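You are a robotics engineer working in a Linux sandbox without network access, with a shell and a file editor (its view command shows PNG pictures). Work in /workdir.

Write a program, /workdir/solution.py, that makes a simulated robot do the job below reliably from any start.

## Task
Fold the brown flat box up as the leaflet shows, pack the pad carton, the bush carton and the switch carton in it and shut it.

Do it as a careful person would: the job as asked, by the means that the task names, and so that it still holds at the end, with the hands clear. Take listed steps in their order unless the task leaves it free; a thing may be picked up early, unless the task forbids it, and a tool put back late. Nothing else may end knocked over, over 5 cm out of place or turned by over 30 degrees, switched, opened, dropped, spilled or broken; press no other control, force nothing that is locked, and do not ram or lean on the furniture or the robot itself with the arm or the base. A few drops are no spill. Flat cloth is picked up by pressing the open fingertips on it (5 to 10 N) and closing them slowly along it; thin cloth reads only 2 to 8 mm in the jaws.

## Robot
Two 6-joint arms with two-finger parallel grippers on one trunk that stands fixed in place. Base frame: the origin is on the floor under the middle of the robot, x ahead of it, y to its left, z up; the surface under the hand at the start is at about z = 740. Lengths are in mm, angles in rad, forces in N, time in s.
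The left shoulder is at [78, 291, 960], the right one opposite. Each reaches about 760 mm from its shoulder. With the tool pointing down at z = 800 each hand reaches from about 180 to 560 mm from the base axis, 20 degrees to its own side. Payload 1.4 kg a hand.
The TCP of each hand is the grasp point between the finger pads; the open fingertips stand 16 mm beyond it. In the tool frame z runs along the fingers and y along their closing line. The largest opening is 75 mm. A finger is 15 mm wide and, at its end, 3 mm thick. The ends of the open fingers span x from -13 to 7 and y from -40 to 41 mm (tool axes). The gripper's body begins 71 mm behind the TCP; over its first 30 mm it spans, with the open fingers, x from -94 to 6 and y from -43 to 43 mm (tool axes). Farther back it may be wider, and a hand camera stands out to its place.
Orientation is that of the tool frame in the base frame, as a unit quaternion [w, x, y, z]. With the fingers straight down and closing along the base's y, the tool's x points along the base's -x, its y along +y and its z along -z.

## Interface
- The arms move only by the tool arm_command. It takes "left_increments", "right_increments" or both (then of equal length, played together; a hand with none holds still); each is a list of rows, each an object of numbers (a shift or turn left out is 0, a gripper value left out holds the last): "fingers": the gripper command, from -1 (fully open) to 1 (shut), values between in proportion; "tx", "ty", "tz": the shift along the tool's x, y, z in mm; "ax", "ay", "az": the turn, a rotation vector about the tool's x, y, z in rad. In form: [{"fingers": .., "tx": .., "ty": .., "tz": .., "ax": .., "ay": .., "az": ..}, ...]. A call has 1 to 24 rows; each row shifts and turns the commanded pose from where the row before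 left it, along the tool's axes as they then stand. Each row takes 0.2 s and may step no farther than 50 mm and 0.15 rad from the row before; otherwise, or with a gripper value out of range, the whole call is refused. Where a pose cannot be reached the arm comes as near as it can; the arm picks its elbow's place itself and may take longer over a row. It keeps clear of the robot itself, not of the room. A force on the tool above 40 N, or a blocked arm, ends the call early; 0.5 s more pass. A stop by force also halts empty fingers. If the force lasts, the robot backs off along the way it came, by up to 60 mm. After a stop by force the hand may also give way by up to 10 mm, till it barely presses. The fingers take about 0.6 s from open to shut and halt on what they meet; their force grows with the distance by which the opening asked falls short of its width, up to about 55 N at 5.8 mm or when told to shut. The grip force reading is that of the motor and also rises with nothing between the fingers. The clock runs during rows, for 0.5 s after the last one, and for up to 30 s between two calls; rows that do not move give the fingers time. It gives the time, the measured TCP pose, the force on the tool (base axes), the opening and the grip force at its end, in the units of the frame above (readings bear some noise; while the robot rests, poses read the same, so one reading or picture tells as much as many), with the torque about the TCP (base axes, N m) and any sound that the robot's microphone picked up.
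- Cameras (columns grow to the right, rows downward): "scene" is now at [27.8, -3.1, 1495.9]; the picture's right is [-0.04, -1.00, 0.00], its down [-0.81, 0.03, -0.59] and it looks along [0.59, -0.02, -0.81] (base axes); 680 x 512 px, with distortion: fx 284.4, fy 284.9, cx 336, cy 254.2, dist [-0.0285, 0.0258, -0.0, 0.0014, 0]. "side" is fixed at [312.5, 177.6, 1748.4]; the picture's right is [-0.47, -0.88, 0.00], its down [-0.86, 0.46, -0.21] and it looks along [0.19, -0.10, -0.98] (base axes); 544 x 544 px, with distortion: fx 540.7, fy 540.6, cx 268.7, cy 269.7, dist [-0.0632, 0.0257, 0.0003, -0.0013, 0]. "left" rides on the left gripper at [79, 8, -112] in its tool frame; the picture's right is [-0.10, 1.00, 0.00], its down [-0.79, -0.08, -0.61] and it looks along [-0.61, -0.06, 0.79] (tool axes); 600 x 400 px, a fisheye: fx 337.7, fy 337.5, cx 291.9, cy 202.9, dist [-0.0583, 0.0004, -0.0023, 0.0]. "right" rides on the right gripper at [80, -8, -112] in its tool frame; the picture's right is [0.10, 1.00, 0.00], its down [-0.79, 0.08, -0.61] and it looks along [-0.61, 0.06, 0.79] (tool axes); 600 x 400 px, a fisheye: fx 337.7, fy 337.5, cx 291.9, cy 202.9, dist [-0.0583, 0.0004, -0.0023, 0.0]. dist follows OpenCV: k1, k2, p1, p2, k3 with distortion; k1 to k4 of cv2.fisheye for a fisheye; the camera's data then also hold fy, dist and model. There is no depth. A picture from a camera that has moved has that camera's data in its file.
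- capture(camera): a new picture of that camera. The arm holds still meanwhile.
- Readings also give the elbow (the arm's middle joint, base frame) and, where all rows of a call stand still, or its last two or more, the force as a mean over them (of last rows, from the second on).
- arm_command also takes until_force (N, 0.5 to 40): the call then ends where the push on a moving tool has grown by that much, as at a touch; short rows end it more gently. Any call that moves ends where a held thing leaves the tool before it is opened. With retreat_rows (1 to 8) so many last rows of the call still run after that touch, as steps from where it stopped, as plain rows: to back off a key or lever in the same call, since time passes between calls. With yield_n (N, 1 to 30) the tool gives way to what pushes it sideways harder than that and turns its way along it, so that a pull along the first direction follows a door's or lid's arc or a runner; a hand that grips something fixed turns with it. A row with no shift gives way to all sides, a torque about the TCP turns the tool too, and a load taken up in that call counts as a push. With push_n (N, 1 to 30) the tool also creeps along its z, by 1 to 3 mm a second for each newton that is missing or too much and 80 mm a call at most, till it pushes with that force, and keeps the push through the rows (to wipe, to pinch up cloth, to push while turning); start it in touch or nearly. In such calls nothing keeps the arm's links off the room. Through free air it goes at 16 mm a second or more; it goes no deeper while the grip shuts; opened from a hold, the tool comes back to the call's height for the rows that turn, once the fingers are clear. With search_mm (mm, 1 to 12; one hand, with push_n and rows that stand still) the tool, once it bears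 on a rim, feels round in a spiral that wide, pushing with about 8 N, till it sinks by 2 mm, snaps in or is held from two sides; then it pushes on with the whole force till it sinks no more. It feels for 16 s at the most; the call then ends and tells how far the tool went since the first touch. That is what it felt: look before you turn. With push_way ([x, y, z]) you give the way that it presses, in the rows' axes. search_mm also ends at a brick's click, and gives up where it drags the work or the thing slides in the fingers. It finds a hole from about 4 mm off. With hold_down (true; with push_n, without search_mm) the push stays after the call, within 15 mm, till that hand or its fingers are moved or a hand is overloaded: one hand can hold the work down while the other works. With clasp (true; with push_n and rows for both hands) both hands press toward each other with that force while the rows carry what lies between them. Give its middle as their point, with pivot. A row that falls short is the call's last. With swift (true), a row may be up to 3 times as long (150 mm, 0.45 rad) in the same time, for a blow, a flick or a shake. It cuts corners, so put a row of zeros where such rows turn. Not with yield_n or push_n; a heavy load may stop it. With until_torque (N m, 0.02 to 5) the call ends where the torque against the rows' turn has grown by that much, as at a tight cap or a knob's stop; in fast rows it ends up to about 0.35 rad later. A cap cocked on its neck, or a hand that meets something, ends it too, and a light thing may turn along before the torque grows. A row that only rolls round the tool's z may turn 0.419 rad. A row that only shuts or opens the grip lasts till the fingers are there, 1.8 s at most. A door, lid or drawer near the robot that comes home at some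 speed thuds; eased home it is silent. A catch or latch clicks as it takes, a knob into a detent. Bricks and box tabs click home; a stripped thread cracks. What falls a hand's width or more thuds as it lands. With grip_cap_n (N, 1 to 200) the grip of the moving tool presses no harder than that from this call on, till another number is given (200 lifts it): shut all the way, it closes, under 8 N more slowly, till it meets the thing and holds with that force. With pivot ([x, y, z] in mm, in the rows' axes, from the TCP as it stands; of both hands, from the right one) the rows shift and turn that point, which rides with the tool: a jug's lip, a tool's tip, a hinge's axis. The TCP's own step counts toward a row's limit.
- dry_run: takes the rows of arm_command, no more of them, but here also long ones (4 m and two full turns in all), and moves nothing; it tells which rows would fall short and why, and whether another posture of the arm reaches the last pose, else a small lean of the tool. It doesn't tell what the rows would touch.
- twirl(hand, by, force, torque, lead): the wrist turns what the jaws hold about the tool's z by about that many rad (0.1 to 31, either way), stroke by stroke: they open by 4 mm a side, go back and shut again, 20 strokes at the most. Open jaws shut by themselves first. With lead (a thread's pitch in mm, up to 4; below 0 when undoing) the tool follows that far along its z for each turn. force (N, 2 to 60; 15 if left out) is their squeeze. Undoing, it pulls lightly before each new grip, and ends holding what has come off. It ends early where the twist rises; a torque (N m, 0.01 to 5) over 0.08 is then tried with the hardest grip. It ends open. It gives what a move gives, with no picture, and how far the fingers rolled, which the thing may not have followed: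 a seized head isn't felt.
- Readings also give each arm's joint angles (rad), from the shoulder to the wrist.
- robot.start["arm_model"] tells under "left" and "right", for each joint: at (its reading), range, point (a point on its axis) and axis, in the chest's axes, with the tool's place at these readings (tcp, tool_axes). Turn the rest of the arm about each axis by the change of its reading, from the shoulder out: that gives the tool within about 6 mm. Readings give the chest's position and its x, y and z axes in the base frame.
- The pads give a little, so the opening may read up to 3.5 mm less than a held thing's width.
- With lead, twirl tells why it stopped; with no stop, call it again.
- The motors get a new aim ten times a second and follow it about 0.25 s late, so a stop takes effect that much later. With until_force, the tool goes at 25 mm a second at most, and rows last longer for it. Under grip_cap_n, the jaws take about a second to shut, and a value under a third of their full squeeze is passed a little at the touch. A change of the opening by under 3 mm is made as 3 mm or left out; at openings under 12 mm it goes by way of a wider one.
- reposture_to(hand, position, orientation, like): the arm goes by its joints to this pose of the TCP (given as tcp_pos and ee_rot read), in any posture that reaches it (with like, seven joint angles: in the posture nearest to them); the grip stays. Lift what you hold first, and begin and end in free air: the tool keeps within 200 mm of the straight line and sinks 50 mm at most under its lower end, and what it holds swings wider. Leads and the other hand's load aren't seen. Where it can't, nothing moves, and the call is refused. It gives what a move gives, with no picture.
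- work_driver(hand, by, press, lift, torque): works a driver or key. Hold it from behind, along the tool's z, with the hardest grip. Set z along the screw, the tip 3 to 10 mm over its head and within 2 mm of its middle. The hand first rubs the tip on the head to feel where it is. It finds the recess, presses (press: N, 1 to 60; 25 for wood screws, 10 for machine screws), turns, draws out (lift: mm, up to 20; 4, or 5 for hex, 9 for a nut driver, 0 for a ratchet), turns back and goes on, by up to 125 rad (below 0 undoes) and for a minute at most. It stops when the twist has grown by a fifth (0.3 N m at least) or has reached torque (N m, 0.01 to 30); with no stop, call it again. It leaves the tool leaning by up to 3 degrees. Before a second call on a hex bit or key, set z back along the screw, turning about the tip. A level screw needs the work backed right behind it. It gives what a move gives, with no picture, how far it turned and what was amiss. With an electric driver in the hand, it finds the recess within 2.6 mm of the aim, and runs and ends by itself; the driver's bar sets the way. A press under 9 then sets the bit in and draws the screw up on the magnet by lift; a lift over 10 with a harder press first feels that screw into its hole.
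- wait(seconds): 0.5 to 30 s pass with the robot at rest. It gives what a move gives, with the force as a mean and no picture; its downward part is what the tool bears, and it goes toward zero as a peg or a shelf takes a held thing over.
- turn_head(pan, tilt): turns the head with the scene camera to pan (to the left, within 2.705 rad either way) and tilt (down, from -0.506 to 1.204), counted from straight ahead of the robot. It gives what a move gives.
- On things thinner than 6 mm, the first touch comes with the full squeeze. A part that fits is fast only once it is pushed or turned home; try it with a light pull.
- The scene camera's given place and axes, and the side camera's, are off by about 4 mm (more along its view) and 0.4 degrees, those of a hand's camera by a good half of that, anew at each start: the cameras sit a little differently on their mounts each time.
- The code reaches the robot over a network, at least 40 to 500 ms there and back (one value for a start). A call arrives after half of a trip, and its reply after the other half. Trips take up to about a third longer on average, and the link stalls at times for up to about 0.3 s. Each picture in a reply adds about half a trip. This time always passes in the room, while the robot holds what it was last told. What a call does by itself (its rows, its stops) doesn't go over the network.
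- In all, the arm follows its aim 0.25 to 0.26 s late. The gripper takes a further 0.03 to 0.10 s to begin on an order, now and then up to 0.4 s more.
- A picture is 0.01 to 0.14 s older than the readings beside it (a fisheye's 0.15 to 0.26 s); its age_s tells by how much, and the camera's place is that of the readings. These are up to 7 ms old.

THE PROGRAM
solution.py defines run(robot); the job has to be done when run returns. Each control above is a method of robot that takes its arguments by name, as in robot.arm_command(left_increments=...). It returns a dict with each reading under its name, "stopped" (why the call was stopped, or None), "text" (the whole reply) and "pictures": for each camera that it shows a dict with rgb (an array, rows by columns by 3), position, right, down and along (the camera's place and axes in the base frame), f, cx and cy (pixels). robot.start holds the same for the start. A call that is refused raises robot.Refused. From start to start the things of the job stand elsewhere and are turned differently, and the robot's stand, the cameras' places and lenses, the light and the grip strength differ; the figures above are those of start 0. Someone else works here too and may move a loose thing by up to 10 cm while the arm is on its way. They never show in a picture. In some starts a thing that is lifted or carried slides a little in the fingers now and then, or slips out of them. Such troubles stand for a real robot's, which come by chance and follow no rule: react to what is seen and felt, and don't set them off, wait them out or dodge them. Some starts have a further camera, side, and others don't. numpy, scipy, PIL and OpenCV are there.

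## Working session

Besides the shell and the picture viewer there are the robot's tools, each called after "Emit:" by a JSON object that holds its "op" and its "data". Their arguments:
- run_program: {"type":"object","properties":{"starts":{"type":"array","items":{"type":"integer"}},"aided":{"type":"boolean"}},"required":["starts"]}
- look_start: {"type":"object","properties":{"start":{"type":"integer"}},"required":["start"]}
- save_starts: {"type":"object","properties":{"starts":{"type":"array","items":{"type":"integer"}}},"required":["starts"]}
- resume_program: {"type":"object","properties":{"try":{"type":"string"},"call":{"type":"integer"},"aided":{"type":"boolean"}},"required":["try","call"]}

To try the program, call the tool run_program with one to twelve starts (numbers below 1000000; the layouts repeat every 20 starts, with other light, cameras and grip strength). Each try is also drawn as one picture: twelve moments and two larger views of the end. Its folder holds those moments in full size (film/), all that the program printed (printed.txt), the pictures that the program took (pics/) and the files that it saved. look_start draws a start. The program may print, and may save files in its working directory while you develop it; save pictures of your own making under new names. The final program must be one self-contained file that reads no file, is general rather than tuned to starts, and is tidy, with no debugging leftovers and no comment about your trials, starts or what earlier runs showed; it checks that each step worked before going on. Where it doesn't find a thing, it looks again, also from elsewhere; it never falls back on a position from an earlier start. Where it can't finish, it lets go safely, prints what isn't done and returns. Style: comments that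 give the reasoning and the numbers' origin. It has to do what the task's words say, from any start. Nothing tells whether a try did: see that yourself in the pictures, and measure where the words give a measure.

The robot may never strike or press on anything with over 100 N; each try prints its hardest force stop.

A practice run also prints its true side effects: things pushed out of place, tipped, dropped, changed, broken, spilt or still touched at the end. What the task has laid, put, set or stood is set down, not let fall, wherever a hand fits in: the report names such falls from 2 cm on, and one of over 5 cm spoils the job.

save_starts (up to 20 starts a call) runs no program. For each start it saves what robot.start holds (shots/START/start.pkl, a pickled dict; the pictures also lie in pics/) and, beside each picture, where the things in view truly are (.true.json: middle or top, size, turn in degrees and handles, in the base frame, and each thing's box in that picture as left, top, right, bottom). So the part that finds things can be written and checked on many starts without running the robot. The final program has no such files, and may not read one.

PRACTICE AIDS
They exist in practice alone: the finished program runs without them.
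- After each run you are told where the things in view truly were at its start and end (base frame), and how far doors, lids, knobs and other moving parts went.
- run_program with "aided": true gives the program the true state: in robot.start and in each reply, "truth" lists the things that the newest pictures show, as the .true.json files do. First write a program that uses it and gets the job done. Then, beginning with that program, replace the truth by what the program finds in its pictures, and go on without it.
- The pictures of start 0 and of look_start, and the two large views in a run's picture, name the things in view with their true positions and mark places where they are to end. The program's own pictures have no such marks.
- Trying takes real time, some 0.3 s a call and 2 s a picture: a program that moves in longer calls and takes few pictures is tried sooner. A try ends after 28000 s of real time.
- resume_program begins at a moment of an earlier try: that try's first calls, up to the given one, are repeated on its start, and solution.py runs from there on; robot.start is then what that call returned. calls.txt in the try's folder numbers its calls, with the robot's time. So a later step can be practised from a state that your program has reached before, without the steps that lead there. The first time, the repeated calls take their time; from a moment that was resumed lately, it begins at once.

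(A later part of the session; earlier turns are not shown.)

```bash
cd /workdir && cat dev/s1.py dev/x11.py
```

```text
DOWN=hand_axes(-UP,vec(-1,0,0))
def W(c,x,y,z=0):
    sh=c.belief.shape(); return sh.origin+sh.axes@vec(x,y,z)
def hold(c,a,at,axes,force=16):
    c.go(a,Step(at-axes[:,2]*110,axes,opening=0,speed=230),Step(at+UP*12,axes))
    c.go(a,Step(at,axes,speed=30),Step(at,axes,force=-UP*force,speed=60))
    return at,axes
def side_try(c,a,hold_at,sx,y,lean,pitch,cam,H,D,opening=50,stepwise=False,angles=(10,20,30,40)):
    h=c.other(a); sh=c.belief.shape(); out=sh.axes[:,0]*sx; hinge=W(c,101.5*sx,y,1.5); R=50.9
    along=-UP*np.cos(lean*DEG)-out*np.sin(lean*DEG); axes=hand_axes(along,vec(0,cam,0)-out*(out@vec(0,cam,0)))@rot(vec(0,pitch*DEG,0))
    pt=vec(-4*np.sign(pitch),np.sign(axes[:,1]@out)*opening/2,15)
    P=lambda r,t:hinge+r*(out*np.cos(t*DEG)+UP*np.sin(t*DEG))
    e=P(R,0)-UP*1.5
    c.go(a,Step(e+out*10+UP*90,axes,pt,opening,speed=230),Step(e+out*10+UP*12,axes,pt))
    c.look(a)
    def both(*sts):
        c.move({a:sts,h:[Step(*hold_at,force=-UP*16-.4*(s.force*vec(1,1,0)),speed=200) for s in sts]})
        LOG('  tip',(a.where(pt)-hinge)@np.array([out,np.cross(UP,out),UP]).T,'want',(sts[-1].at-hinge)@np.array([out,np.cross(UP,out),UP]).T,'F',a.felt@np.array([out,np.cross(UP,out),UP]).T,c.robot.say())
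    both(Step(e+out*8,axes,pt,force=-UP*3,speed=30))
    both(Step(e,axes,pt,force=-UP*D-out*(H+D*.5),speed=20))
    sts=[]
    for t in angles:
        T=.33*DEG*min(t,.365*t+10.8)/.051; radial=out*np.cos(t*DEG)+UP*np.sin(t*DEG); tang=-out*np.sin(t*DEG)+UP*np.cos(t*DEG)
        sts.append(Step(P(R,t)-UP*1.5,axes,pt,force=-radial*H*(1-t/100)+tang*T,speed=200))
    if stepwise:
        for s in sts: both(s)
    else: both(*sts)
    return axes,pt,P,out,both
def press_axes(a,at,roll=0):
    r=np.linalg.norm((at-a.foot)[:2]); return easy_axes(a,at,np.clip((r-430)/4.3,0,30),roll)
def drag(c,goal,spots,force=9):
    start=c.belief.mean[:3].copy(); change=goal-start; change[2]=wrap(change[2])
    def at(a,s): p=start+change*s; return vec(p[0],p[1],TABLE+CARD)+rot(UP*p[2])@vec(*spots[a],0)
    st=lambda a,s,h=0,**k:Step(at(a,s)+UP*h,press_axes(a,at(a,s),30),**k)
    c.move({a:[st(a,0,120,opening=0,speed=230),st(a,0,12)] for a in spots})
    n=int(max(np.linalg.norm(at(a,1)-at(a,0)) for a in spots)/12)+1
    P={}
    for a in spots:
        P[a]=[st(a,0,speed=30),st(a,0,force=-UP*force,speed=60)]
        for i in range(1,n+1): P[a].append(st(a,i/n,force=force*(.72*unit(at(a,i/n)-at(a,(i-1)/n))-UP),speed=70))
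        P[a]+=[st(a,1,force=-UP*force),st(a,1,0,speed=60),st(a,1,15,speed=60),st(a,1,130)]
    c.move(P); c.belief.mean[:3]=start+change; c.belief.shaken(10,3)
def park(c,*arms): c.move({a:[Step(vec(300,420*a.side,950),DOWN,speed=230)] for a in arms or c.arms})
class Fold:
    # a crease seen from its end: place(r, angle), with the stiffness of the crease
    def __init__(s,c,x,y,out,k):
        s.c,s.xy,s.o,s.k=c,(x,y),vec(*out,0),k; s.refresh()
    def refresh(s):
        s.hinge=W(s.c,*s.xy,1.5); s.out=s.c.belief.shape().axes@s.o; s.M=np.array([s.out,np.cross(UP,s.out),UP]).T
    def rad(s,t): return s.out*np.cos(t*DEG)+UP*np.sin(t*DEG)
    def tan(s,t): return s.rad(t+90)
    def at(s,r,t): return s.hinge+r*s.rad(t)-1.5*s.tan(t)
    def T(s,t): return s.k*DEG*min(t,.365*t+10.8)*1000
    def axes(s,lean,cam,pitch=0):
        return hand_axes(-UP*np.cos(lean*DEG)-s.out*np.sin(lean*DEG),cam-s.out*(s.out@cam))@rot(vec(0,pitch*DEG,0))
    def pad(s,axes,opening,x=0): return vec(x,np.sign(axes[:,1]@s.out)*opening/2,15)
    def say(s,a,pt,*w): LOG('  ',*w,(a.where(pt)-s.hinge)@s.M,'F',a.felt@s.M,s.c.robot.say())
def approach(c,a,f,axes,pt,op,R,D,H,gap=6):
    e=f.at(R,0); c.go(a,Step(e+f.out*gap+UP*70,axes,pt,op,speed=230),Step(e+f.out*gap+UP*12,axes,pt))
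    c.belief.shaken(3,1); c.look(a); f.refresh(); e=f.at(R,0)
    c.go(a,Step(e+f.out*gap-UP,axes,pt,force=-UP*4,speed=25)); dz=(a.where(pt)-e)[2]; f.hinge=f.hinge+UP*dz; e=f.at(R,0); f.say(a,pt,'touch dz %.1f'%dz)
    c.go(a,Step(e+f.out*gap,axes,pt,force=-UP*D-f.out*2,speed=25),Step(e,axes,pt,force=-UP*D-f.out*(H+D*.4),speed=20)); f.say(a,pt,'in')
def unhold(c,a,ha): c.go(a,Step(*ha,speed=60),Step(ha[0]+UP*15,ha[1],speed=60),Step(ha[0]-ha[1][:,2]*110,ha[1]))
def eased(a,at,axes,pt=TIP,margin=.15):
    # tilt the hand away from its foot until the pose is well in reach
    away=unit((at-a.foot)*(1,1,0))
    for t in range(0,60,4):
        ax=rot(np.cross(away,UP)*t*DEG)@axes; e=a.error(a.goal_joints)
        if a.solve(at-ax@pt-e[:3],rot(-e[3:])@ax)[1]>margin: return ax
    return axes
def hold(c,a,at,axes,force=16):
    up=at-axes[:,2]*90
    c.go(a,Step(up,eased(a,up,axes),opening=0,speed=230),Step(at+UP*12,axes))
    c.go(a,Step(at,axes,speed=30),Step(at,axes,force=-UP*force,speed=60))
    return at,axes
def unhold(c,a,ha):
    up=ha[0]-ha[1][:,2]*90; c.go(a,Step(*ha,speed=60),Step(ha[0]+UP*15,ha[1],speed=60),Step(up,eased(a,up,ha[1])))
def lowest_corner(axes,op):
    P=np.array([(x,s*(op/2+t),16) for x in(-5,7) for t in(0,2.5) for s in(1,-1)]); return P[(P@axes[2]).argmin()]
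def touch(c,a,at,axes,pt,op):
    c.go(a,Step(at+UP*4,axes,pt,speed=40),Step(at-UP*2,axes,pt,force=-UP*2,speed=20))
    low=lowest_corner(axes,op); z=a.where(low)[2]-TABLE; lag=(a.where(pt)-at)[2]+2
    J=a.errors(a.joints); J=(J[:3]-skew(a.pose()[1]@low)@J[3:])[2:]
    if 'Off' not in globals(): c.belief.measure(ARMS[a.name],J,J@c.belief.mean[ARMS[a.name]]-z-.05*a.felt[2],.4)
    LOG('   touch z %.1f lag %.1f F %s -> %.1f'%(z,lag,a.felt,a.where(low)[2]-TABLE))
def approach(c,a,f,axes,pt,op,R,D,H,gap=6):
    dz=((pt-lowest_corner(axes,op))@axes[2])*UP
    e=f.at(R,0); c.go(a,Step(e+f.out*gap+UP*70,axes,pt,op,speed=230),Step(e+f.out*gap+UP*12,axes,pt))
    c.belief.shaken(3,1); c.look(a); f.refresh(); e=f.at(R,0)+dz
    touch(c,a,e+f.out*gap,axes,pt,op)
    c.go(a,Step(e+f.out*gap+UP*4,axes,pt,speed=30),Step(e+f.out*3,axes,pt,force=-UP*D,speed=20),Step(e,axes,pt,force=-UP*D-f.out*(H+D*.8),speed=20)); f.say(a,pt,'in')
def hover(c,a,at,axes):
    up=at-axes[:,2]*90; c.go(a,Step(up,eased(a,up,axes),opening=0,speed=230),Step(at+UP*8,axes))
def press(c,a,at,axes,force): c.go(a,Step(at,axes,speed=30),Step(at,axes,force=-UP*force,speed=60)); return at,axes
def meet(c,a,f,axes,pt,op,R,gap=6,nudge=3):
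    dz=((pt-lowest_corner(axes,op))@axes[2])*UP
    e=f.at(R,0); c.go(a,Step(e+f.out*gap+UP*70,axes,pt,op,speed=230),Step(e+f.out*gap+UP*12,axes,pt))
    c.belief.shaken(3,1); c.look(a); f.refresh(); e=f.at(R,0)+dz
    touch(c,a,e+f.out*gap,axes,pt,op)
    c.go(a,Step(e+f.out*gap+UP*4,axes,pt,speed=30),Step(e+f.out*gap+UP*1,axes,pt,speed=20),Step(e-f.out*nudge+UP*.7,axes,pt,speed=25)); f.say(a,pt,'nudged')
    c.go(a,Step(e-f.out*nudge,axes,pt,force=-UP*2,speed=25)); f.say(a,pt,'down')
    shift=(a.where(pt)-e)*(1,1,0); c.belief.mean[:2]+=(f.out*(shift@f.out))[:2]; f.hinge=f.hinge+shift+dz
def drag(c,goal,spots,force=9):
    start=c.belief.mean[:3].copy(); change=goal-start; change[2]=wrap(change[2])
    def at(a,s): p=start+change*s; return vec(p[0],p[1],TABLE+CARD)+rot(UP*p[2])@vec(*spots[a],0)
    st=lambda a,s,h=0,o=ZERO,**k:Step(at(a,s)+UP*h+o,press_axes(a,at(a,s),30),**k)
    c.move({a:[st(a,0,100,opening=0,speed=230),st(a,0,12),st(a,0,speed=30),st(a,0,force=-UP*force,speed=60)] for a in spots})
    off={a:(a.where()-at(a,0))*(1,1,0) for a in spots}
    n=int(max(np.linalg.norm(at(a,1)-at(a,0)) for a in spots)/12)+1
    pull={a:.35*force*unit(at(a,1)-at(a,1-1/n)+1e-6) for a in spots}
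    c.move({a:[st(a,i/n,o=off[a],force=.35*force*unit(at(a,i/n)-at(a,(i-1)/n)+1e-6)-UP*force,speed=70) for i in range(1,n+1)] for a in spots})
    for k in range(4):
        err={a:(at(a,1)+off[a]-a.where())*(1,1,0) for a in spots}; LOG('   drag',*err.values())
        if max(map(np.linalg.norm,err.values()))<4: break
        for a in spots: pull[a]=pull[a]+err[a]/8
        c.move({a:[st(a,1,o=off[a],force=pull[a]-UP*force,speed=20)] for a in spots})
    o={a:off[a]-err[a] for a in spots}
    c.move({a:[st(a,1,o=o[a],force=-UP*force),st(a,1,o=o[a],speed=60),st(a,1,15,o=o[a],speed=60),st(a,1,130)] for a in spots}); c.belief.mean[:3]=start+change; c.belief.shaken(10,3)
exec(open('/workdir/dev/x10.py').read().split('def N(c)')[0])
def bel(c): return 'belief %s '%np.r_[c.belief.mean[:2],c.belief.mean[2]/DEG]+' '.join('%s=%.0f'%(nm(k),c.belief.angle(k)) for k in CREASES if abs(c.belief.angle(k))>2)
def fold_side(c,sx,hold_xy,tilt,roll,y):
    L,R=c.arms; key=('side',sx); t0=c.belief.angle(key)
    at=W(c,*hold_xy,3); ha=hold(c,R,at,easy_axes(R,at,tilt,roll),16)
    f=Fold(c,101.5*sx,y,(sx,0),.31); axes=f.axes(7,vec(0,1,0),-25); pt=f.pad(axes,50,4); e=f.at(52,0)+UP*2
    up=e+f.out*7+UP*70; c.go(L,Step(up,eased(L,up,axes,pt),pt,50,speed=230),Step(e+f.out*7+UP*15,axes,pt)); c.belief.shaken(6,1.5); LOG(c.look(L)[1],bel(c)); f.refresh()
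    e=f.at(52,0)+UP*2; d=f.at(51,t0)[2]-e[2]; c.go(L,Step(e+f.out*7,axes,pt,speed=40))
    def go(*sts): c.go(L,*sts); f.say(L,pt,t,(sts[-1].at-f.hinge)@f.M)
    for t in (t0,20,35,50,65,80):
        eps=25-max(0,t-30)*.4; T=f.T(t) if t>t0 else 80
        go(Step(f.at(51,t)+axes[:,2]*np.interp(t,(25,70),(d,15)),axes,pt,force=T/np.interp(t,(65,80),(51,45))/np.sin((t+eps)*DEG)*f.rad(180-eps),speed=100))
    for t in (95,110,125,140,152):
        go(Step(f.at(37,t),axes,pt,force=f.T(t)/37*f.tan(t),speed=100))
    c.go(L,*[Step(f.at(38,t),axes,pt,force=f.T(152)/37*f.tan(t)*max(0,t-90)/62,speed=100) for t in (135,120,105,90,70)],Step(f.at(42,70)+f.out*5+UP*50,axes,pt))
    unhold(c,R,ha); f.say(L,pt,'rest'); c.belief.expect(key,85,12); c.belief.shaken(6,1.5); LOG(c.look(L)[1],c.look(R)[1],bel(c))
def N(c): fold_side(c,1,(-40,60),2,-5,-42)
def F(c):
    L,R=c.arms; drag(c,vec(345,30,np.pi),{L:(0,-155),R:(0,275)}); c.look(L); c.look(R); LOG(c.robot.say(),bel(c))
    fold_side(c,-1,(40,55),8,30,-35)
def body(c):
    for s in (N,F):
        s(c)
        if ON: checkpoint(c,s.__name__)
FROM='039_start13/C'
def run(robot):
    c=restore(Spy(robot),FROM); body(c)
```

```bash
cd /workdir && cat src/a_head.py src/e_arm.py src/g_cell.py
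```

```text
"""Folds the flat service kit box, packs the three cartons and shuts the lid."""
from dataclasses import dataclass

import cv2
import numpy as np
from scipy.ndimage import map_coordinates
from scipy.spatial.transform import Rotation

DEG = np.pi / 180
UP = np.array([0.0, 0.0, 1.0])
ZERO = np.zeros(3)
TABLE = 740.0  # height of the bench top, from the task; the arms' calibration takes up the rest


class Trouble(Exception):
    """A step went wrong in a way that looking again and retrying may mend."""


def vec(*values):
    return np.array(values, float)


def unit(v):
    return v / np.linalg.norm(v)


def rot(v):
    """The rotation matrix of a rotation vector."""
    return cv2.Rodrigues(np.asarray(v, float))[0]


def rotvec(matrix):
    return Rotation.from_matrix(matrix).as_rotvec()


def skew(v):
    return np.array([[0, -v[2], v[1]], [v[2], 0, -v[0]], [-v[1], v[0], 0]])


def nearest_rotation(matrix):
    u, _, v = np.linalg.svd(matrix)
    return u @ v


def wrap(angle):
    return (angle + np.pi) % (2 * np.pi) - np.pi


# ---------------------------------------------------------------- the arms

JOINTS = [0, 1, 3, 4, 5, 6]  # the third of the seven readings is not a joint of this arm
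# From the force read against the lag behind the command: each joint's stiffness (N m a rad), and
# the lag that its friction leaves (rad).
STIFFNESS = vec(70, 75, 75, 10, 10, 10)
FRICTION_LAG = vec(4, 9, 9, 9, 5, 7) / 1000
MID_POSTURE = vec(0.7, 0.6, 1.6, 0.9, 1.57, 0)
TIP = vec(0, 0, 15)  # the end of the shut fingers, in the tool's axes
FINGER_ENDS = np.array([(6.4, 39, 14.6), (6.4, -39, 14.6)])  # the open ends as the camera sees them
ROW_TIME = 0.2


@dataclass
class Step:
    """Bring the tool's point to at, with these axes, this opening and this force on the work."""
    at: np.ndarray
    axes: np.ndarray
    point: np.ndarray = None
    opening: float = None
    force: np.ndarray = None
    speed: float = 150.0


class Arm:
    """One arm: its kinematics, its true place, and the rows that take it along a path."""

    def __init__(self, start, name, belief):
        self.name, self.belief = name, belief
        self.side = 1 if name == "left" else -1
        model = start["arm_model"][name]
        chest, axes = vec(*start["chest position"]), np.array(start["chest axes"]).T
        self.zero, self.limits = np.array(model["at"])[JOINTS], np.array(model["range"])[JOINTS]
        self.points = np.array(model["point"])[JOINTS] @ axes.T + chest
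        self.joint_axes = np.array([unit(axes @ model["axis"][j]) for j in JOINTS])
        self.tool = axes @ model["tcp"] + chest, nearest_rotation(axes @ np.array(model["tool_axes"]).T)
        self.foot = self.points[0]
        self.read(start)
        self.restart()

    def read(self, reply):
        self.joints = np.array(reply[self.name + "_joint angles"])[JOINTS]
        w, x, y, z = reply[self.name + "_ee_rot"]
        self.reading = vec(*reply[self.name + "_tcp_pos"]), Rotation.from_quat([x, y, z, w]).as_matrix()
        self.opening = reply[self.name + "_opening"]
        self.felt = vec(*reply[self.name + "_ft_force"])

    def restart(self):
        """At the start and after a stop, the commanded pose is the measured one."""
        self.command, self.commanded_joints = self.reading, self.joints
        self.goal_joints = self.joints
        self.force, self.lead, self.heading = ZERO, np.zeros(6), np.zeros(6)

    def chain(self, joints):
        """The tool's place and axes, a point on each joint's axis, and the tool's Jacobian."""
        turn, shift, points, axes = np.eye(3), ZERO, [], []
        for point, axis, angle in zip(self.points, self.joint_axes, joints - self.zero):
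            points.append(turn @ point + shift)
            axes.append(turn @ axis)
            local = rot(axis * angle)
            shift, turn = shift + turn @ (point - local @ point), turn @ local
        at, points, axes = turn @ self.tool[0] + shift, np.array(points), np.array(axes)
        return at, turn @ self.tool[1], points, np.vstack([np.cross(axes, at - points).T, axes.T])

    def solve(self, at, axes, joints=None):
        """Joints for a pose, and how far they stay from their limits (below 0: out of reach)."""
        if joints is None:
            bearing = np.arctan2(at[1] - self.foot[1], at[0] - self.foot[0])
            joints = np.r_[bearing * self.joint_axes[0, 2], MID_POSTURE[1:]]
        scale = vec(1, 1, 1, 200, 200, 200)
        for _ in range(60):
            now, now_axes, _, jacobian = self.chain(joints)
            error = np.r_[at - now, cv2.Rodrigues(axes @ now_axes.T)[0].ravel()] * scale
            if np.abs(error).max() < 0.02:
                return joints, min((joints - self.limits[:, 0]).min(), (self.limits[:, 1] - joints).min())
            jacobian = jacobian * scale[:, None]
            change = np.linalg.solve(jacobian.T @ jacobian + 25 * np.eye(6), jacobian.T @ error)
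            joints = joints + change * min(1, 0.4 / np.abs(change).max())
        return joints, -1.0

    def errors(self, joints, camera=False):
        """How the tool (or its camera) is shifted and turned by each error of ARM_SPREAD."""
        at, axes, points, jacobian = self.chain(joints)
        # Rough link masses (kg) are enough: the fitted sag of each joint scales its torque.
        loads = [(2, (points[1] + points[2]) / 2, 1.5), (3, (points[2] + points[3]) / 2, 1.0),
                 (4, points[4], 0.5), (5, points[5], 0.4), (6, at + axes @ (-35, 0, -100), 0.7)]
        torque = np.zeros(6)
        for count, centre, mass in loads:
            moments = np.cross(centre - points[:count], -UP * 9.81 * mass / 1000)
            torque[:count] += (moments * jacobian[3:, :count].T).sum(1)
        foot = np.eye(6)
        foot[:3, 3:] = -skew(at - self.foot)
        return np.hstack([jacobian, np.kron(np.eye(2), axes) * camera, (jacobian * torque)[:, 1:5],
                          foot, jacobian * (joints - MID_POSTURE)])

    def error(self, joints):
        return self.errors(joints) @ self.belief.mean[ARMS[self.name]]

    def see_fingers(self, picture):
        """The open fingers' ends in the hand's own picture show how its camera sits on its mount."""
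        at, axes = self.reading
        ends = at + FINGER_ENDS @ axes.T
        expected = picture.project(ends)
        found = [picture.finger_end(pixel) for pixel in expected]
        if self.opening > 74 and all(pixel is not None for pixel in found):
            points = ends.repeat(2, 0)
            gradient = pixel_gradient(picture, points, np.tile(np.eye(2), (2, 1)))
            mount = self.errors(self.joints, camera=True) - self.errors(self.joints)
            jacobian = -np.c_[gradient, np.cross(points - at, gradient)] @ mount
            self.belief.measure(ARMS[self.name], jacobian, (found - expected).ravel(), 1.0)

    def pose(self):
        """Where the tool truly is."""
        error = self.error(self.joints)
        return self.reading[0] + error[:3], rot(error[3:]) @ self.reading[1]

    def goal(self):
        """Where the tool should truly be by now."""
        (at, axes), error = self.chain(self.goal_joints)[:2], self.error(self.goal_joints)
        return at + error[:3], rot(error[3:]) @ axes

    def where(self, point=TIP):
        at, axes = self.pose()
        return at + axes @ point

    def joints_for(self, at, axes):
        """The joint readings at which the tool truly has this pose."""
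        error = self.error(self.solve(at, axes, self.goal_joints)[0])
        joints, margin = self.solve(at - error[:3], rot(-error[3:]) @ axes, self.goal_joints)
        if margin < 0.01:
            raise Trouble(f"the {self.name} arm cannot reach {at.round()}")
        return joints

    def rows_to(self, joints, opening):
        """Rows that take the command to these joints, within a row's 50 mm and 0.15 rad."""
        at, axes = self.chain(joints)[:2]
        count = 1 + int(max(np.linalg.norm(at - self.command[0]) / 47,
                            np.linalg.norm(rotvec(self.command[1].T @ axes)) / 0.14))
        rows = []
        for between in np.linspace(self.commanded_joints, joints, count + 1)[1:]:
            at, axes = self.chain(between)[:2]
            move = np.r_[self.command[1].T @ (at - self.command[0]), rotvec(self.command[1].T @ axes)]
            rows.append(dict(zip(("tx", "ty", "tz", "ax", "ay", "az"), move.tolist())))
            if opening is not None:
                rows[-1]["fingers"] = float(np.clip(1 - opening / 37.5, -1, 1))
            self.command = at, axes
        self.commanded_joints = joints
        return rows

    def plan(self, step):
        """Rows for one step. The command leads the path by what force and friction will bend."""
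        point = TIP if step.point is None else step.point
        force = ZERO if step.force is None else step.force
        start, start_axes = self.goal()
        start, start_force = start + start_axes @ point, self.force
        turn = rotvec(start_axes.T @ step.axes)
        stride = step.speed * ROW_TIME
        count = max(1, np.linalg.norm(step.at - start) / stride, np.linalg.norm(turn) / 0.1,
                    np.linalg.norm(force - start_force) / max(2, stride / 4))
        rows = []
        for share in np.linspace(0, 1, int(np.ceil(count - 0.05)) + 1)[1:]:
            axes = start_axes @ rot(turn * share)
            joints = self.joints_for(start + (step.at - start) * share - axes @ point, axes)
            self.force = start_force + (force - start_force) * share
            wrench = np.r_[self.force, np.cross(axes @ point, self.force)] / 1000
            lead = self.chain(joints)[3].T @ wrench / STIFFNESS
            # Friction opposes a joint's motion, or the growing load on one that stands still.
            loading = np.where(np.abs(lead) > np.abs(self.lead), lead - self.lead, 0)
            moving = joints - self.goal_joints
            drive = np.where(np.abs(moving) > 0.002, moving, moving + loading)
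            self.heading = np.clip(self.heading + drive / 0.002, -1, 1)
            self.goal_joints, self.lead = joints, lead
            rows += self.rows_to(joints + lead + FRICTION_LAG * self.heading, step.opening)
        return rows


def hand_axes(along, camera):
    """Tool axes with the fingers pointing along one vector and the camera on the side of another."""
    z = unit(along)
    x = unit(camera - z * (z @ camera))
    return np.array([x, np.cross(z, x), z]).T


def easy_axes(arm, at, tilt=0.0, roll=0.0):
    """The hand tilted away from its arm's foot, and rolled so that its camera goes outward."""
    away = unit((at - arm.foot) * (1, 1, 0))
    camera = rot(-UP * arm.side * roll * DEG) @ -away
    return rot(np.cross(away, UP) * tilt * DEG) @ hand_axes(-UP, camera)




# ---------------------------------------------------------------- the robot as a whole

class Cell:
    """The robot's controls, with both arms and the belief kept up to date."""

    def __init__(self, robot):
        self.robot, self.belief = robot, Belief()
        self.left, self.right = (Arm(robot.start, name, self.belief) for name in ("left", "right"))
        self.arms = (self.left, self.right)
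        self.heard = ""

    def other(self, arm):
        return self.right if arm is self.left else self.left

    def read(self, reply):
        for arm in self.arms:
            arm.read(reply)
        self.heard += reply["text"]

    def move(self, paths, **options):
        """Takes each arm along its steps, two arms step for step together."""
        before = [dict(vars(arm)) for arm in paths]
        rows = {arm: [] for arm in paths}
        try:
            for steps in zip(*paths.values()):
                for arm, step in zip(paths, steps):
                    rows[arm] += arm.plan(step)
                length = max(map(len, rows.values()))
                for some in rows.values():
                    some += [{}] * (length - len(some))
        except Trouble:
            for arm, state in zip(paths, before):
                vars(arm).update(state)
            raise
        for first in range(0, length, 24):
            chunk = {arm.name + "_increments": rows[arm][first:first + 24] for arm in paths}
            reply = self.robot.arm_command(**chunk, **options)
            self.read(reply)
            if reply["stopped"]:
                for arm in self.arms:
                    arm.restart()
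                raise Trouble(reply["stopped"])
            if "out of reach" in reply["text"]:
                raise Trouble(reply["text"])

    def go(self, arm, *steps, **options):
        self.move({arm: steps}, **options)

    def pause(self, seconds=0.5):
        self.read(self.robot.wait(seconds=seconds))

    def picture(self, camera):
        return Picture(self.robot.capture(camera=camera)["pictures"][camera])

    def look(self, arm=None):
        """A picture from the head or a hand, fitted to the box. Gives it, corrected, and the fit."""
        if arm is None:
            picture = self.picture("scene")
            view = HEAD, np.kron(np.eye(2), picture.axes), picture.position
        else:
            picture = self.picture(arm.name)
            arm.see_fingers(picture)
            view = ARMS[arm.name], arm.errors(arm.joints, camera=True), arm.reading[0]
        return picture, self.belief.observe(picture, *view)
```

```bash
cd /workdir && cat src/b_camera.py src/c_box.py src/d_belief.py src/f_find.py
```

```text
# ---------------------------------------------------------------- pictures

class Picture:
    """One picture with its lens and its camera's place."""

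    def __init__(self, data):
        self.rgb = np.asarray(data["rgb"])
        self.position = vec(*data["position"])
        self.axes = nearest_rotation(np.array([data["right"], data["down"], data["along"]], float).T)
        self.focal = vec(data["f"], data.get("fy", data["f"]))
        self.centre = vec(data["cx"], data["cy"])
        self.dist = vec(*data.get("dist", [0] * 5))
        self.fisheye = data.get("model") == "fisheye"
        colour = cv2.GaussianBlur(self.rgb.astype("f4"), (0, 0), 0.8)
        self.light = colour.mean(-1)
        # Red minus blue over the sum: about 0.17 higher on card than on the bench, in light or shade.
        self.brown = (colour[..., 0] - colour[..., 2]) / (colour.sum(-1) + 10)
        # The black hands hide things. Dark lines under 5 px are only the card's own cut edges.
        dark = (self.light < 0.45 * np.percentile(self.light, 85)).astype("u1")
        dark = cv2.morphologyEx(dark, cv2.MORPH_OPEN, np.ones((5, 5)))
        self.hidden = cv2.dilate(dark, np.ones((7, 7)))

    def project(self, points):
        x, y, z = np.moveaxis((points - self.position) @ self.axes, -1, 0)
        k = self.dist
        if self.fisheye:
            r = np.hypot(x, y) + 1e-9
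            t = np.minimum(np.arctan2(r, z), 1.5)
            gain = t * np.polyval([k[3], k[2], k[1], k[0], 1], t * t) / r
            u, v = x * gain, y * gain
        else:
            z = np.maximum(z, 0.4 * np.hypot(x, y) + 1e-9)
            x, y = x / z, y / z
            r2 = x * x + y * y
            gain = np.polyval([k[4], k[1], k[0], 1], r2)
            u = x * gain + 2 * k[2] * x * y + k[3] * (r2 + 2 * x * x)
            v = y * gain + 2 * k[3] * x * y + k[2] * (r2 + 2 * y * y)
        return np.stack([u, v], -1) * self.focal + self.centre

    @staticmethod
    def sample(image, pixels, outside=np.nan, order=1):
        return map_coordinates(image, [pixels[..., 1], pixels[..., 0]], order=order, cval=outside)

    def shows(self, pixels):
        return self.sample(self.hidden, pixels, 1, 0) == 0

    def from_above(self, corner, shape, step, height):
        """The picture laid onto a level plane: row i, column j is corner + step * (i, j)."""
        i, j = np.indices(shape)
        points = np.stack([corner[0] + step * i, corner[1] + step * j, np.full(shape, height)], -1)
        pixels = self.project(points).astype("f4")
        return cv2.remap(self.rgb, pixels, None, cv2.INTER_LINEAR).astype("f4")



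    def finger_end(self, near):
        """The pixel of a black finger's end, which points up in its hand's pictures, or None."""
        corner = np.round(near).astype(int) - 18
        patch = self.light[corner[1]:corner[1] + 40, corner[0]:corner[0] + 37]
        patch = cv2.resize(patch, None, fx=4, fy=4, interpolation=cv2.INTER_CUBIC)
        finger, behind = np.percentile(patch[-20:], 10), np.median(patch[:40])
        _, labels = cv2.connectedComponents((patch < (finger + behind) / 2).astype("u1"))
        rows, columns = np.nonzero(labels == labels[-1, patch[-1].argmin()])
        if behind < 1.6 * finger or rows.min() < 4 or np.ptp(columns[rows < rows.min() + 16]) > 48:
            return None
        return corner + (vec(columns[rows < rows.min() + 8].mean(), rows.min()) - 1.5) / 4
# ---------------------------------------------------------------- the box

def both_halves(half):
    return half + [(-x, y) for x, y in half[::-1]]


def box_panels():
    """name: (parent, a point on the crease, the crease's axis, outline, all as the blank lies flat).

    Box axes: origin under the middle of the base, y toward the lid, z up. The sizes are the
    blank's, measured in rectified pictures. A positive turn about the axis folds a panel inward.
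    """
    panels = {
        "base": (None, None, None, both_halves([(101.5, -71.5), (101.5, 71.5)])),
        "front": ("base", (0, -71.5), (-1, 0), both_halves([(101.5, -122.5), (101.5, -71.5)])),
        "top": ("front", (0, -122.5), (-1, 0), both_halves([(99, -129.8), (99, -122.5)])),
        "inner": ("top", (0, -129.8), (-1, 0), both_halves([(95, -177.5), (98.5, -129.8)])),
        "back": ("base", (0, 71.5), (1, 0), both_halves([(100.5, 71.5), (100.5, 122.5)])),
        "lid": ("back", (0, 122.5), (1, 0), both_halves([(97, 122.5), (97, 255.5)])),
        "flap": ("lid", (0, 255.5), (1, 0), both_halves([(92, 255.5), (80, 298)])),
    }
    side = np.array([(101.5, -68), (152.4, -68), (152.4, 68), (101.5, 68)])
    ear = np.array([(103.5, 68), (150.5, 68), (150.5, 109), (140, 127), (103.5, 127)])
    wing = np.array([(97, 129), (107, 132), (116, 139), (126, 151), (140, 177), (140, 232), (97, 249)])
    for sx in (1, -1):
        panels["side", sx] = ("base", (101.5 * sx, 0), (0, -sx), side * (sx, 1))
        panels["wing", sx] = ("lid", (97 * sx, 0), (0, -sx), wing * (sx, 1))
        for sy in (1, -1):
            panels["ear", sx, sy] = (("side", sx), (0, 68 * sy), (sy, 0), ear * (sx, sy))
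    return panels


CARD = 3.0
PANELS = box_panels()
NAMES = list(PANELS)
CREASES = NAMES[1:]
TABS = [np.array([(38, -177.5), (42, -180), (70, -180), (74, -177.5)]) * (sx, 1) for sx in (1, -1)]


def lineage(name):
    return [] if name == "base" else [name] + lineage(PANELS[name][0])


def anticlockwise(outline):
    outline = np.array(outline, float)
    return outline if cv2.contourArea(outline.astype("f4"), True) > 0 else outline[::-1]


OUTLINES = [(name, anticlockwise(PANELS[name][3])) for name in NAMES]
OUTLINES += [("inner", anticlockwise(tab)) for tab in TABS]


def edge_samples(step=4.0):
    """Points along all outlines, with the way along the edge, the way out and the panel's number."""
    rows = []
    for name, outline in OUTLINES:
        for a, b in zip(outline, np.roll(outline, -1, 0)):
            length = np.linalg.norm(b - a)
            along = (b - a) / length
            for s in np.linspace(3, length - 3, int(length / step)) if length > 9 else []:
                rows.append([*(a + s * along), 0, *along, 0, along[1], -along[0], 0, NAMES.index(name)])
    rows = np.array(rows)
    return rows[:, :3], rows[:, 3:6], rows[:, 6:9], rows[:, 9].astype(int)


EDGE_AT, EDGE_ALONG, EDGE_OUT, EDGE_PANEL = edge_samples()
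MOVED_BY = np.array([[crease in lineage(name) for crease in CREASES] for name in NAMES])


class Shape:
    """The box at one place, with one set of crease angles."""

    def __init__(self, values):
        self.origin = vec(values[0], values[1], TABLE)
        self.axes = rot(UP * values[2])
        self.frames = {"base": (self.origin + UP * CARD / 2, self.axes)}
        self.hinges = []
        for name, angle in zip(CREASES, values[3:]):
            parent, point, axis, _ = PANELS[name]
            shift, axes = self.frames[parent]
            point, axis = vec(*point, 0), vec(*axis, 0)
            turn = rot(axis * angle)
            self.frames[name] = (shift + axes @ (point - turn @ point), axes @ turn)
            self.hinges.append((shift + axes @ point, axes @ axis))

    def edges(self):
        """The edge samples in the room: place on the card's middle plane, along, out, face normal."""
        shift = np.array([self.frames[name][0] for name in NAMES])[EDGE_PANEL]
        axes = np.array([self.frames[name][1] for name in NAMES])[EDGE_PANEL]
        at, along, out = (np.einsum("nij,nj->ni", axes, v) for v in (EDGE_AT, EDGE_ALONG, EDGE_OUT))
        return shift + at, along, out, axes[:, :, 2]

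    def covers(self, eye, points, margin=0.0):
        """For each point, the share of the way from the eye at which card is first met (or inf)."""
        first = np.full(len(points), np.inf)
        for name, outline in OUTLINES:
            shift, axes = self.frames[name]
            start, ways = (eye - shift) @ axes, (points - eye) @ axes
            sides = np.roll(outline, -1, 0) - outline
            normals = np.c_[sides[:, 1], -sides[:, 0]] / np.linalg.norm(sides, axis=1)[:, None]
            limits = np.r_[(normals * outline).sum(1) + margin, CARD / 2 + margin, CARD / 2 + margin]
            normals = np.vstack([np.c_[normals, np.zeros(len(normals))], UP, -UP])
            rate = ways @ normals.T + 1e-12
            share = (limits - normals @ start) / rate
            enter = np.where(rate < 0, share, 0).max(1)
            leave = np.where(rate > 0, share, np.inf).min(1)
            first = np.where(enter < leave, np.minimum(first, enter), first)
        return first

    def motion(self, points, panels, gradient):
        """How gradient . point changes with the box's place and its crease angles."""
        columns = [gradient[:, 0], gradient[:, 1], np.cross(points - self.origin, gradient)[:, 2]]
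        for k, (point, axis) in enumerate(self.hinges):
            columns.append(np.cross(points - point, gradient) @ axis * MOVED_BY[panels, k])
        return np.stack(columns, 1)


def image_normals(picture, points, along):
    pixels = picture.project(points)
    tangent = picture.project(points + along) - pixels
    length = np.linalg.norm(tangent, axis=1, keepdims=True) + 1e-9
    return pixels, tangent[:, ::-1] * (1, -1) / length


def pixel_gradient(picture, points, normals):
    """Pixels across the edge for each millimetre that its point moves."""
    pixels = picture.project(points)
    return np.stack([((picture.project(points + e) - pixels) * normals).sum(1) for e in np.eye(3)], 1)


def silhouette(shape, picture):
    """The edge samples where card should stand against something else, and the way out there."""
    at, along, out, face = shape.edges()
    across = np.cross(along, at - picture.position)
    across /= np.linalg.norm(across, axis=1, keepdims=True) + 1e-9
    found = []
    for sign in (1, -1):
        way = sign * across
        # Of the cut edge's two rims, the one farther out in the picture makes the outline.
        rim = at + face * np.sign((face * way).sum(1))[:, None] * CARD / 2
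        clear = (out * way).sum(1) > -0.15
        for gap in (0.8, 4.0):
            clear[clear] = np.isinf(shape.covers(picture.position, (rim + gap * way)[clear]))
        found.append((rim[clear], along[clear], way[clear], EDGE_PANEL[clear]))
    rim, along, way, panels = (np.concatenate(part) for part in zip(*found))
    pixels, normals = image_normals(picture, rim, along)
    normals *= np.sign(((picture.project(rim + way) - pixels) * normals).sum(1))[:, None]
    return rim, panels, pixels, normals


def find_edges(picture, pixels, normals, reach):
    """Searches across each expected edge for the step from card to bench. Gives found, offset."""
    offsets = np.arange(-reach.max() - 3, reach.max() + 3.1, 0.5)
    line = pixels[:, None] + normals[:, None] * offsets[None, :, None]
    brown = np.where(picture.shows(line), picture.sample(picture.brown, line), np.nan)
    step = np.nan_to_num(brown[:, :-6] - brown[:, 6:], nan=-1)
    offsets = offsets[3:-3]
    nearness = np.abs(offsets) / reach[:, None]
    best = np.where(nearness < 1, step * (1 - 0.3 * nearness), -1).argmax(1).clip(1, len(offsets) - 2)
    before, peak, after = (step[np.arange(len(best)), best + k] for k in (-1, 0, 1))
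    found = (peak > 0.04) & (before > 0) & (after > 0) & (peak >= np.maximum(before, after))
    fine = 0.25 * (before - after) / np.minimum(before - 2 * peak + after, -1e-6)
    return found, offsets[best] + fine.clip(-0.5, 0.5)


# ---------------------------------------------------------------- what is known

# The spread of each arm's errors before it has seen anything (the task gives some millimetres and
# 2 to 6 degrees in all): joint zeros, camera mount, sag per N m, the arm's foot, joint gains.
ARM_SPREAD = np.r_[[0.04] * 6, [3.5] * 3, [0.005] * 3, [0.02] * 4, [10] * 3, [0.05] * 3, [0.03] * 6]
HEAD_SPREAD = vec(5, 5, 8, 0.01, 0.01, 0.01)
# What these errors leave unexplained from one picture to the next (play in the gears).
PLAY = vec(0.8, 0.8, 0.8, 0.004, 0.004, 0.004)
BOX = slice(0, 3 + len(CREASES))
HEAD = slice(BOX.stop, BOX.stop + 6)
ARMS = {"left": slice(HEAD.stop, HEAD.stop + len(ARM_SPREAD))}
ARMS["right"] = slice(ARMS["left"].stop, ARMS["left"].stop + len(ARM_SPREAD))


class Belief:
    """A Kalman filter over the box's place and creases and the errors of the head and the arms.

    The box is the one gauge that all cameras see, so each picture of it both finds the box and
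    tells where the hand that took it truly is.
    """

    def __init__(self):
        spread = np.r_[10, 10, 0.05, [0.003] * len(CREASES), HEAD_SPREAD, ARM_SPREAD, ARM_SPREAD]
        self.mean = np.zeros(len(spread))
        self.cov = np.diag(spread ** 2)

    def shape(self):
        return Shape(self.mean[BOX])

    def angle(self, crease):
        return self.mean[3 + CREASES.index(crease)] / DEG

    def expect(self, crease, angle, spread):
        """After a fold: the crease should now stand at this angle, give or take spread (degrees)."""
        k = 3 + CREASES.index(crease)
        self.cov[k, :] = self.cov[:, k] = 0
        self.mean[k], self.cov[k, k] = angle * DEG, (spread * DEG) ** 2

    def shaken(self, shift, turn):
        """The box may have slid by about so many millimetres and degrees."""
        self.cov[:3, :3] += np.diag(vec(shift, shift, turn * DEG) ** 2)

    def measure(self, block, jacobian, values, spread):
        """Takes in that jacobian times a block of the state gives these values."""
        gain = self.cov[:, block] @ jacobian.T
        gain = gain @ np.linalg.inv(jacobian @ gain[block] + np.eye(len(values)) * spread ** 2)
        self.mean = self.mean + gain @ (values - jacobian @ self.mean[block])
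        self.cov = self.cov - gain @ jacobian @ self.cov[block]

    def observe(self, picture, block, errors, pivot):
        """Fits the box's outline in a picture and corrects the picture's camera.

        errors maps the state's block to the camera's shift and turn about pivot. Gives the
        number of outline samples that fit, and of those that should have been seen.
        """
        size = len(self.mean)
        to_camera = np.c_[np.zeros((6, size)), np.eye(6)]
        to_camera[:, block] = errors
        prior = np.r_[self.mean, np.zeros(6)]
        cov = np.diag(np.r_[np.zeros(size), PLAY ** 2])
        cov[:size, :size] = self.cov
        information = np.linalg.inv(cov)
        position, axes = picture.position, picture.axes

        def place_camera(state):
            error = to_camera @ state
            picture.position = pivot + error[:3] + rot(error[3:]) @ (position - pivot)
            picture.axes = rot(error[3:]) @ axes
            return pivot + error[:3]

        state, posterior = prior, information
        for limit in (45, 30, 18, 10, 6, 4, 3):
            centre, shape = place_camera(state), Shape(state[BOX])
            points, panels, pixels, normals = silhouette(shape, picture)
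            gradient = pixel_gradient(picture, points, normals)
            jacobian = -np.c_[gradient, np.cross(points - centre, gradient)] @ to_camera
            jacobian[:, BOX] = shape.motion(points, panels, gradient)
            seen = picture.shows(pixels) & picture.shows(pixels + 3 * normals)
            if seen.sum() < 10:
                break
            doubt = np.sqrt(((jacobian @ cov) * jacobian).sum(1))
            reach = np.minimum(3 * doubt + 3, limit)
            found, offset = find_edges(picture, pixels, normals, reach)
            jacobian, offset, width = jacobian[found], offset[found], np.maximum(reach[found] / 4, 1)
            change = np.zeros(len(state))
            for _ in range(4):
                # Neighbouring samples share their errors, so each counts as if 1.5 px or more off.
                weight = (1 + ((offset - jacobian @ change) / width) ** 2) ** -2 / (1.5 * width) ** 2
                posterior = information + jacobian.T @ (jacobian * weight[:, None])
                pull = jacobian.T @ (weight * offset) + information @ (prior - state)
                change = np.linalg.solve(posterior, pull)
            state = state + change
        else:
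            good = int((np.abs(offset - jacobian @ change) < 1.2).sum())
            if good >= max(15, 0.4 * seen.sum()):
                place_camera(state)
                self.mean, self.cov = state[:size], np.linalg.inv(posterior)[:size, :size]
                return good, int(seen.sum())
        place_camera(prior)
        return 0, int(seen.sum())


# ---------------------------------------------------------------- finding things on the bench

MAP_CORNER, MAP_STEP, MAP_SHAPE = (-40.0, -760.0), 4.0, (230, 380)


def bench_colour(view):
    """The bench fills most of the view from above, and is its brightest wide grey."""
    middle = view[60:150, 70:310].reshape(-1, 3)
    light = middle.mean(1)
    brown = (middle[:, 0] - middle[:, 2]) / (middle.sum(1) + 10)
    bright = light > 0.7 * np.percentile(light, 90)
    return np.median(middle[bright & (brown < np.percentile(brown[bright], 15) + 0.04)], 0)


def find_blank(picture):
    """The flat blank's place and turn in the head's picture, and the share of it that matches."""
    view = picture.from_above(MAP_CORNER, MAP_SHAPE, MAP_STEP, TABLE + CARD)
    view /= bench_colour(view)
    light = view.mean(-1)
    brown = (view[..., 0] - view[..., 2]) / (view.sum(-1) + 0.05)
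    card = (brown > 0.08) & (brown < 0.3) & (light > 0.55)
    evidence = card.astype("f4") - ((brown < 0.05) & (light > 0.7))
    evidence = np.pad(evidence, 80)
    best = (-np.inf, None)
    for yaw in np.arange(0, 360, 3) * DEG:
        mask = np.zeros((161, 161), "u1")
        for _, outline in OUTLINES:
            corners = outline @ rot(UP * yaw)[:2, :2].T / MAP_STEP + 80
            cv2.fillConvexPoly(mask, (corners[:, ::-1] * 16).round().astype("i4"), 1, shift=4)
        # Card counts for the place inside the outline, and against it in a band around.
        template = 2.0 * mask - cv2.dilate(mask, np.ones((9, 9)))
        score = cv2.matchTemplate(evidence, template.astype("f4"), cv2.TM_CCORR) / np.abs(template).sum()
        i, j = np.unravel_index(score.argmax(), score.shape)
        if score[i, j] > best[0]:
            best = (score[i, j], vec(MAP_CORNER[0] + MAP_STEP * i, MAP_CORNER[1] + MAP_STEP * j, yaw))
    return best[1], best[0]
```

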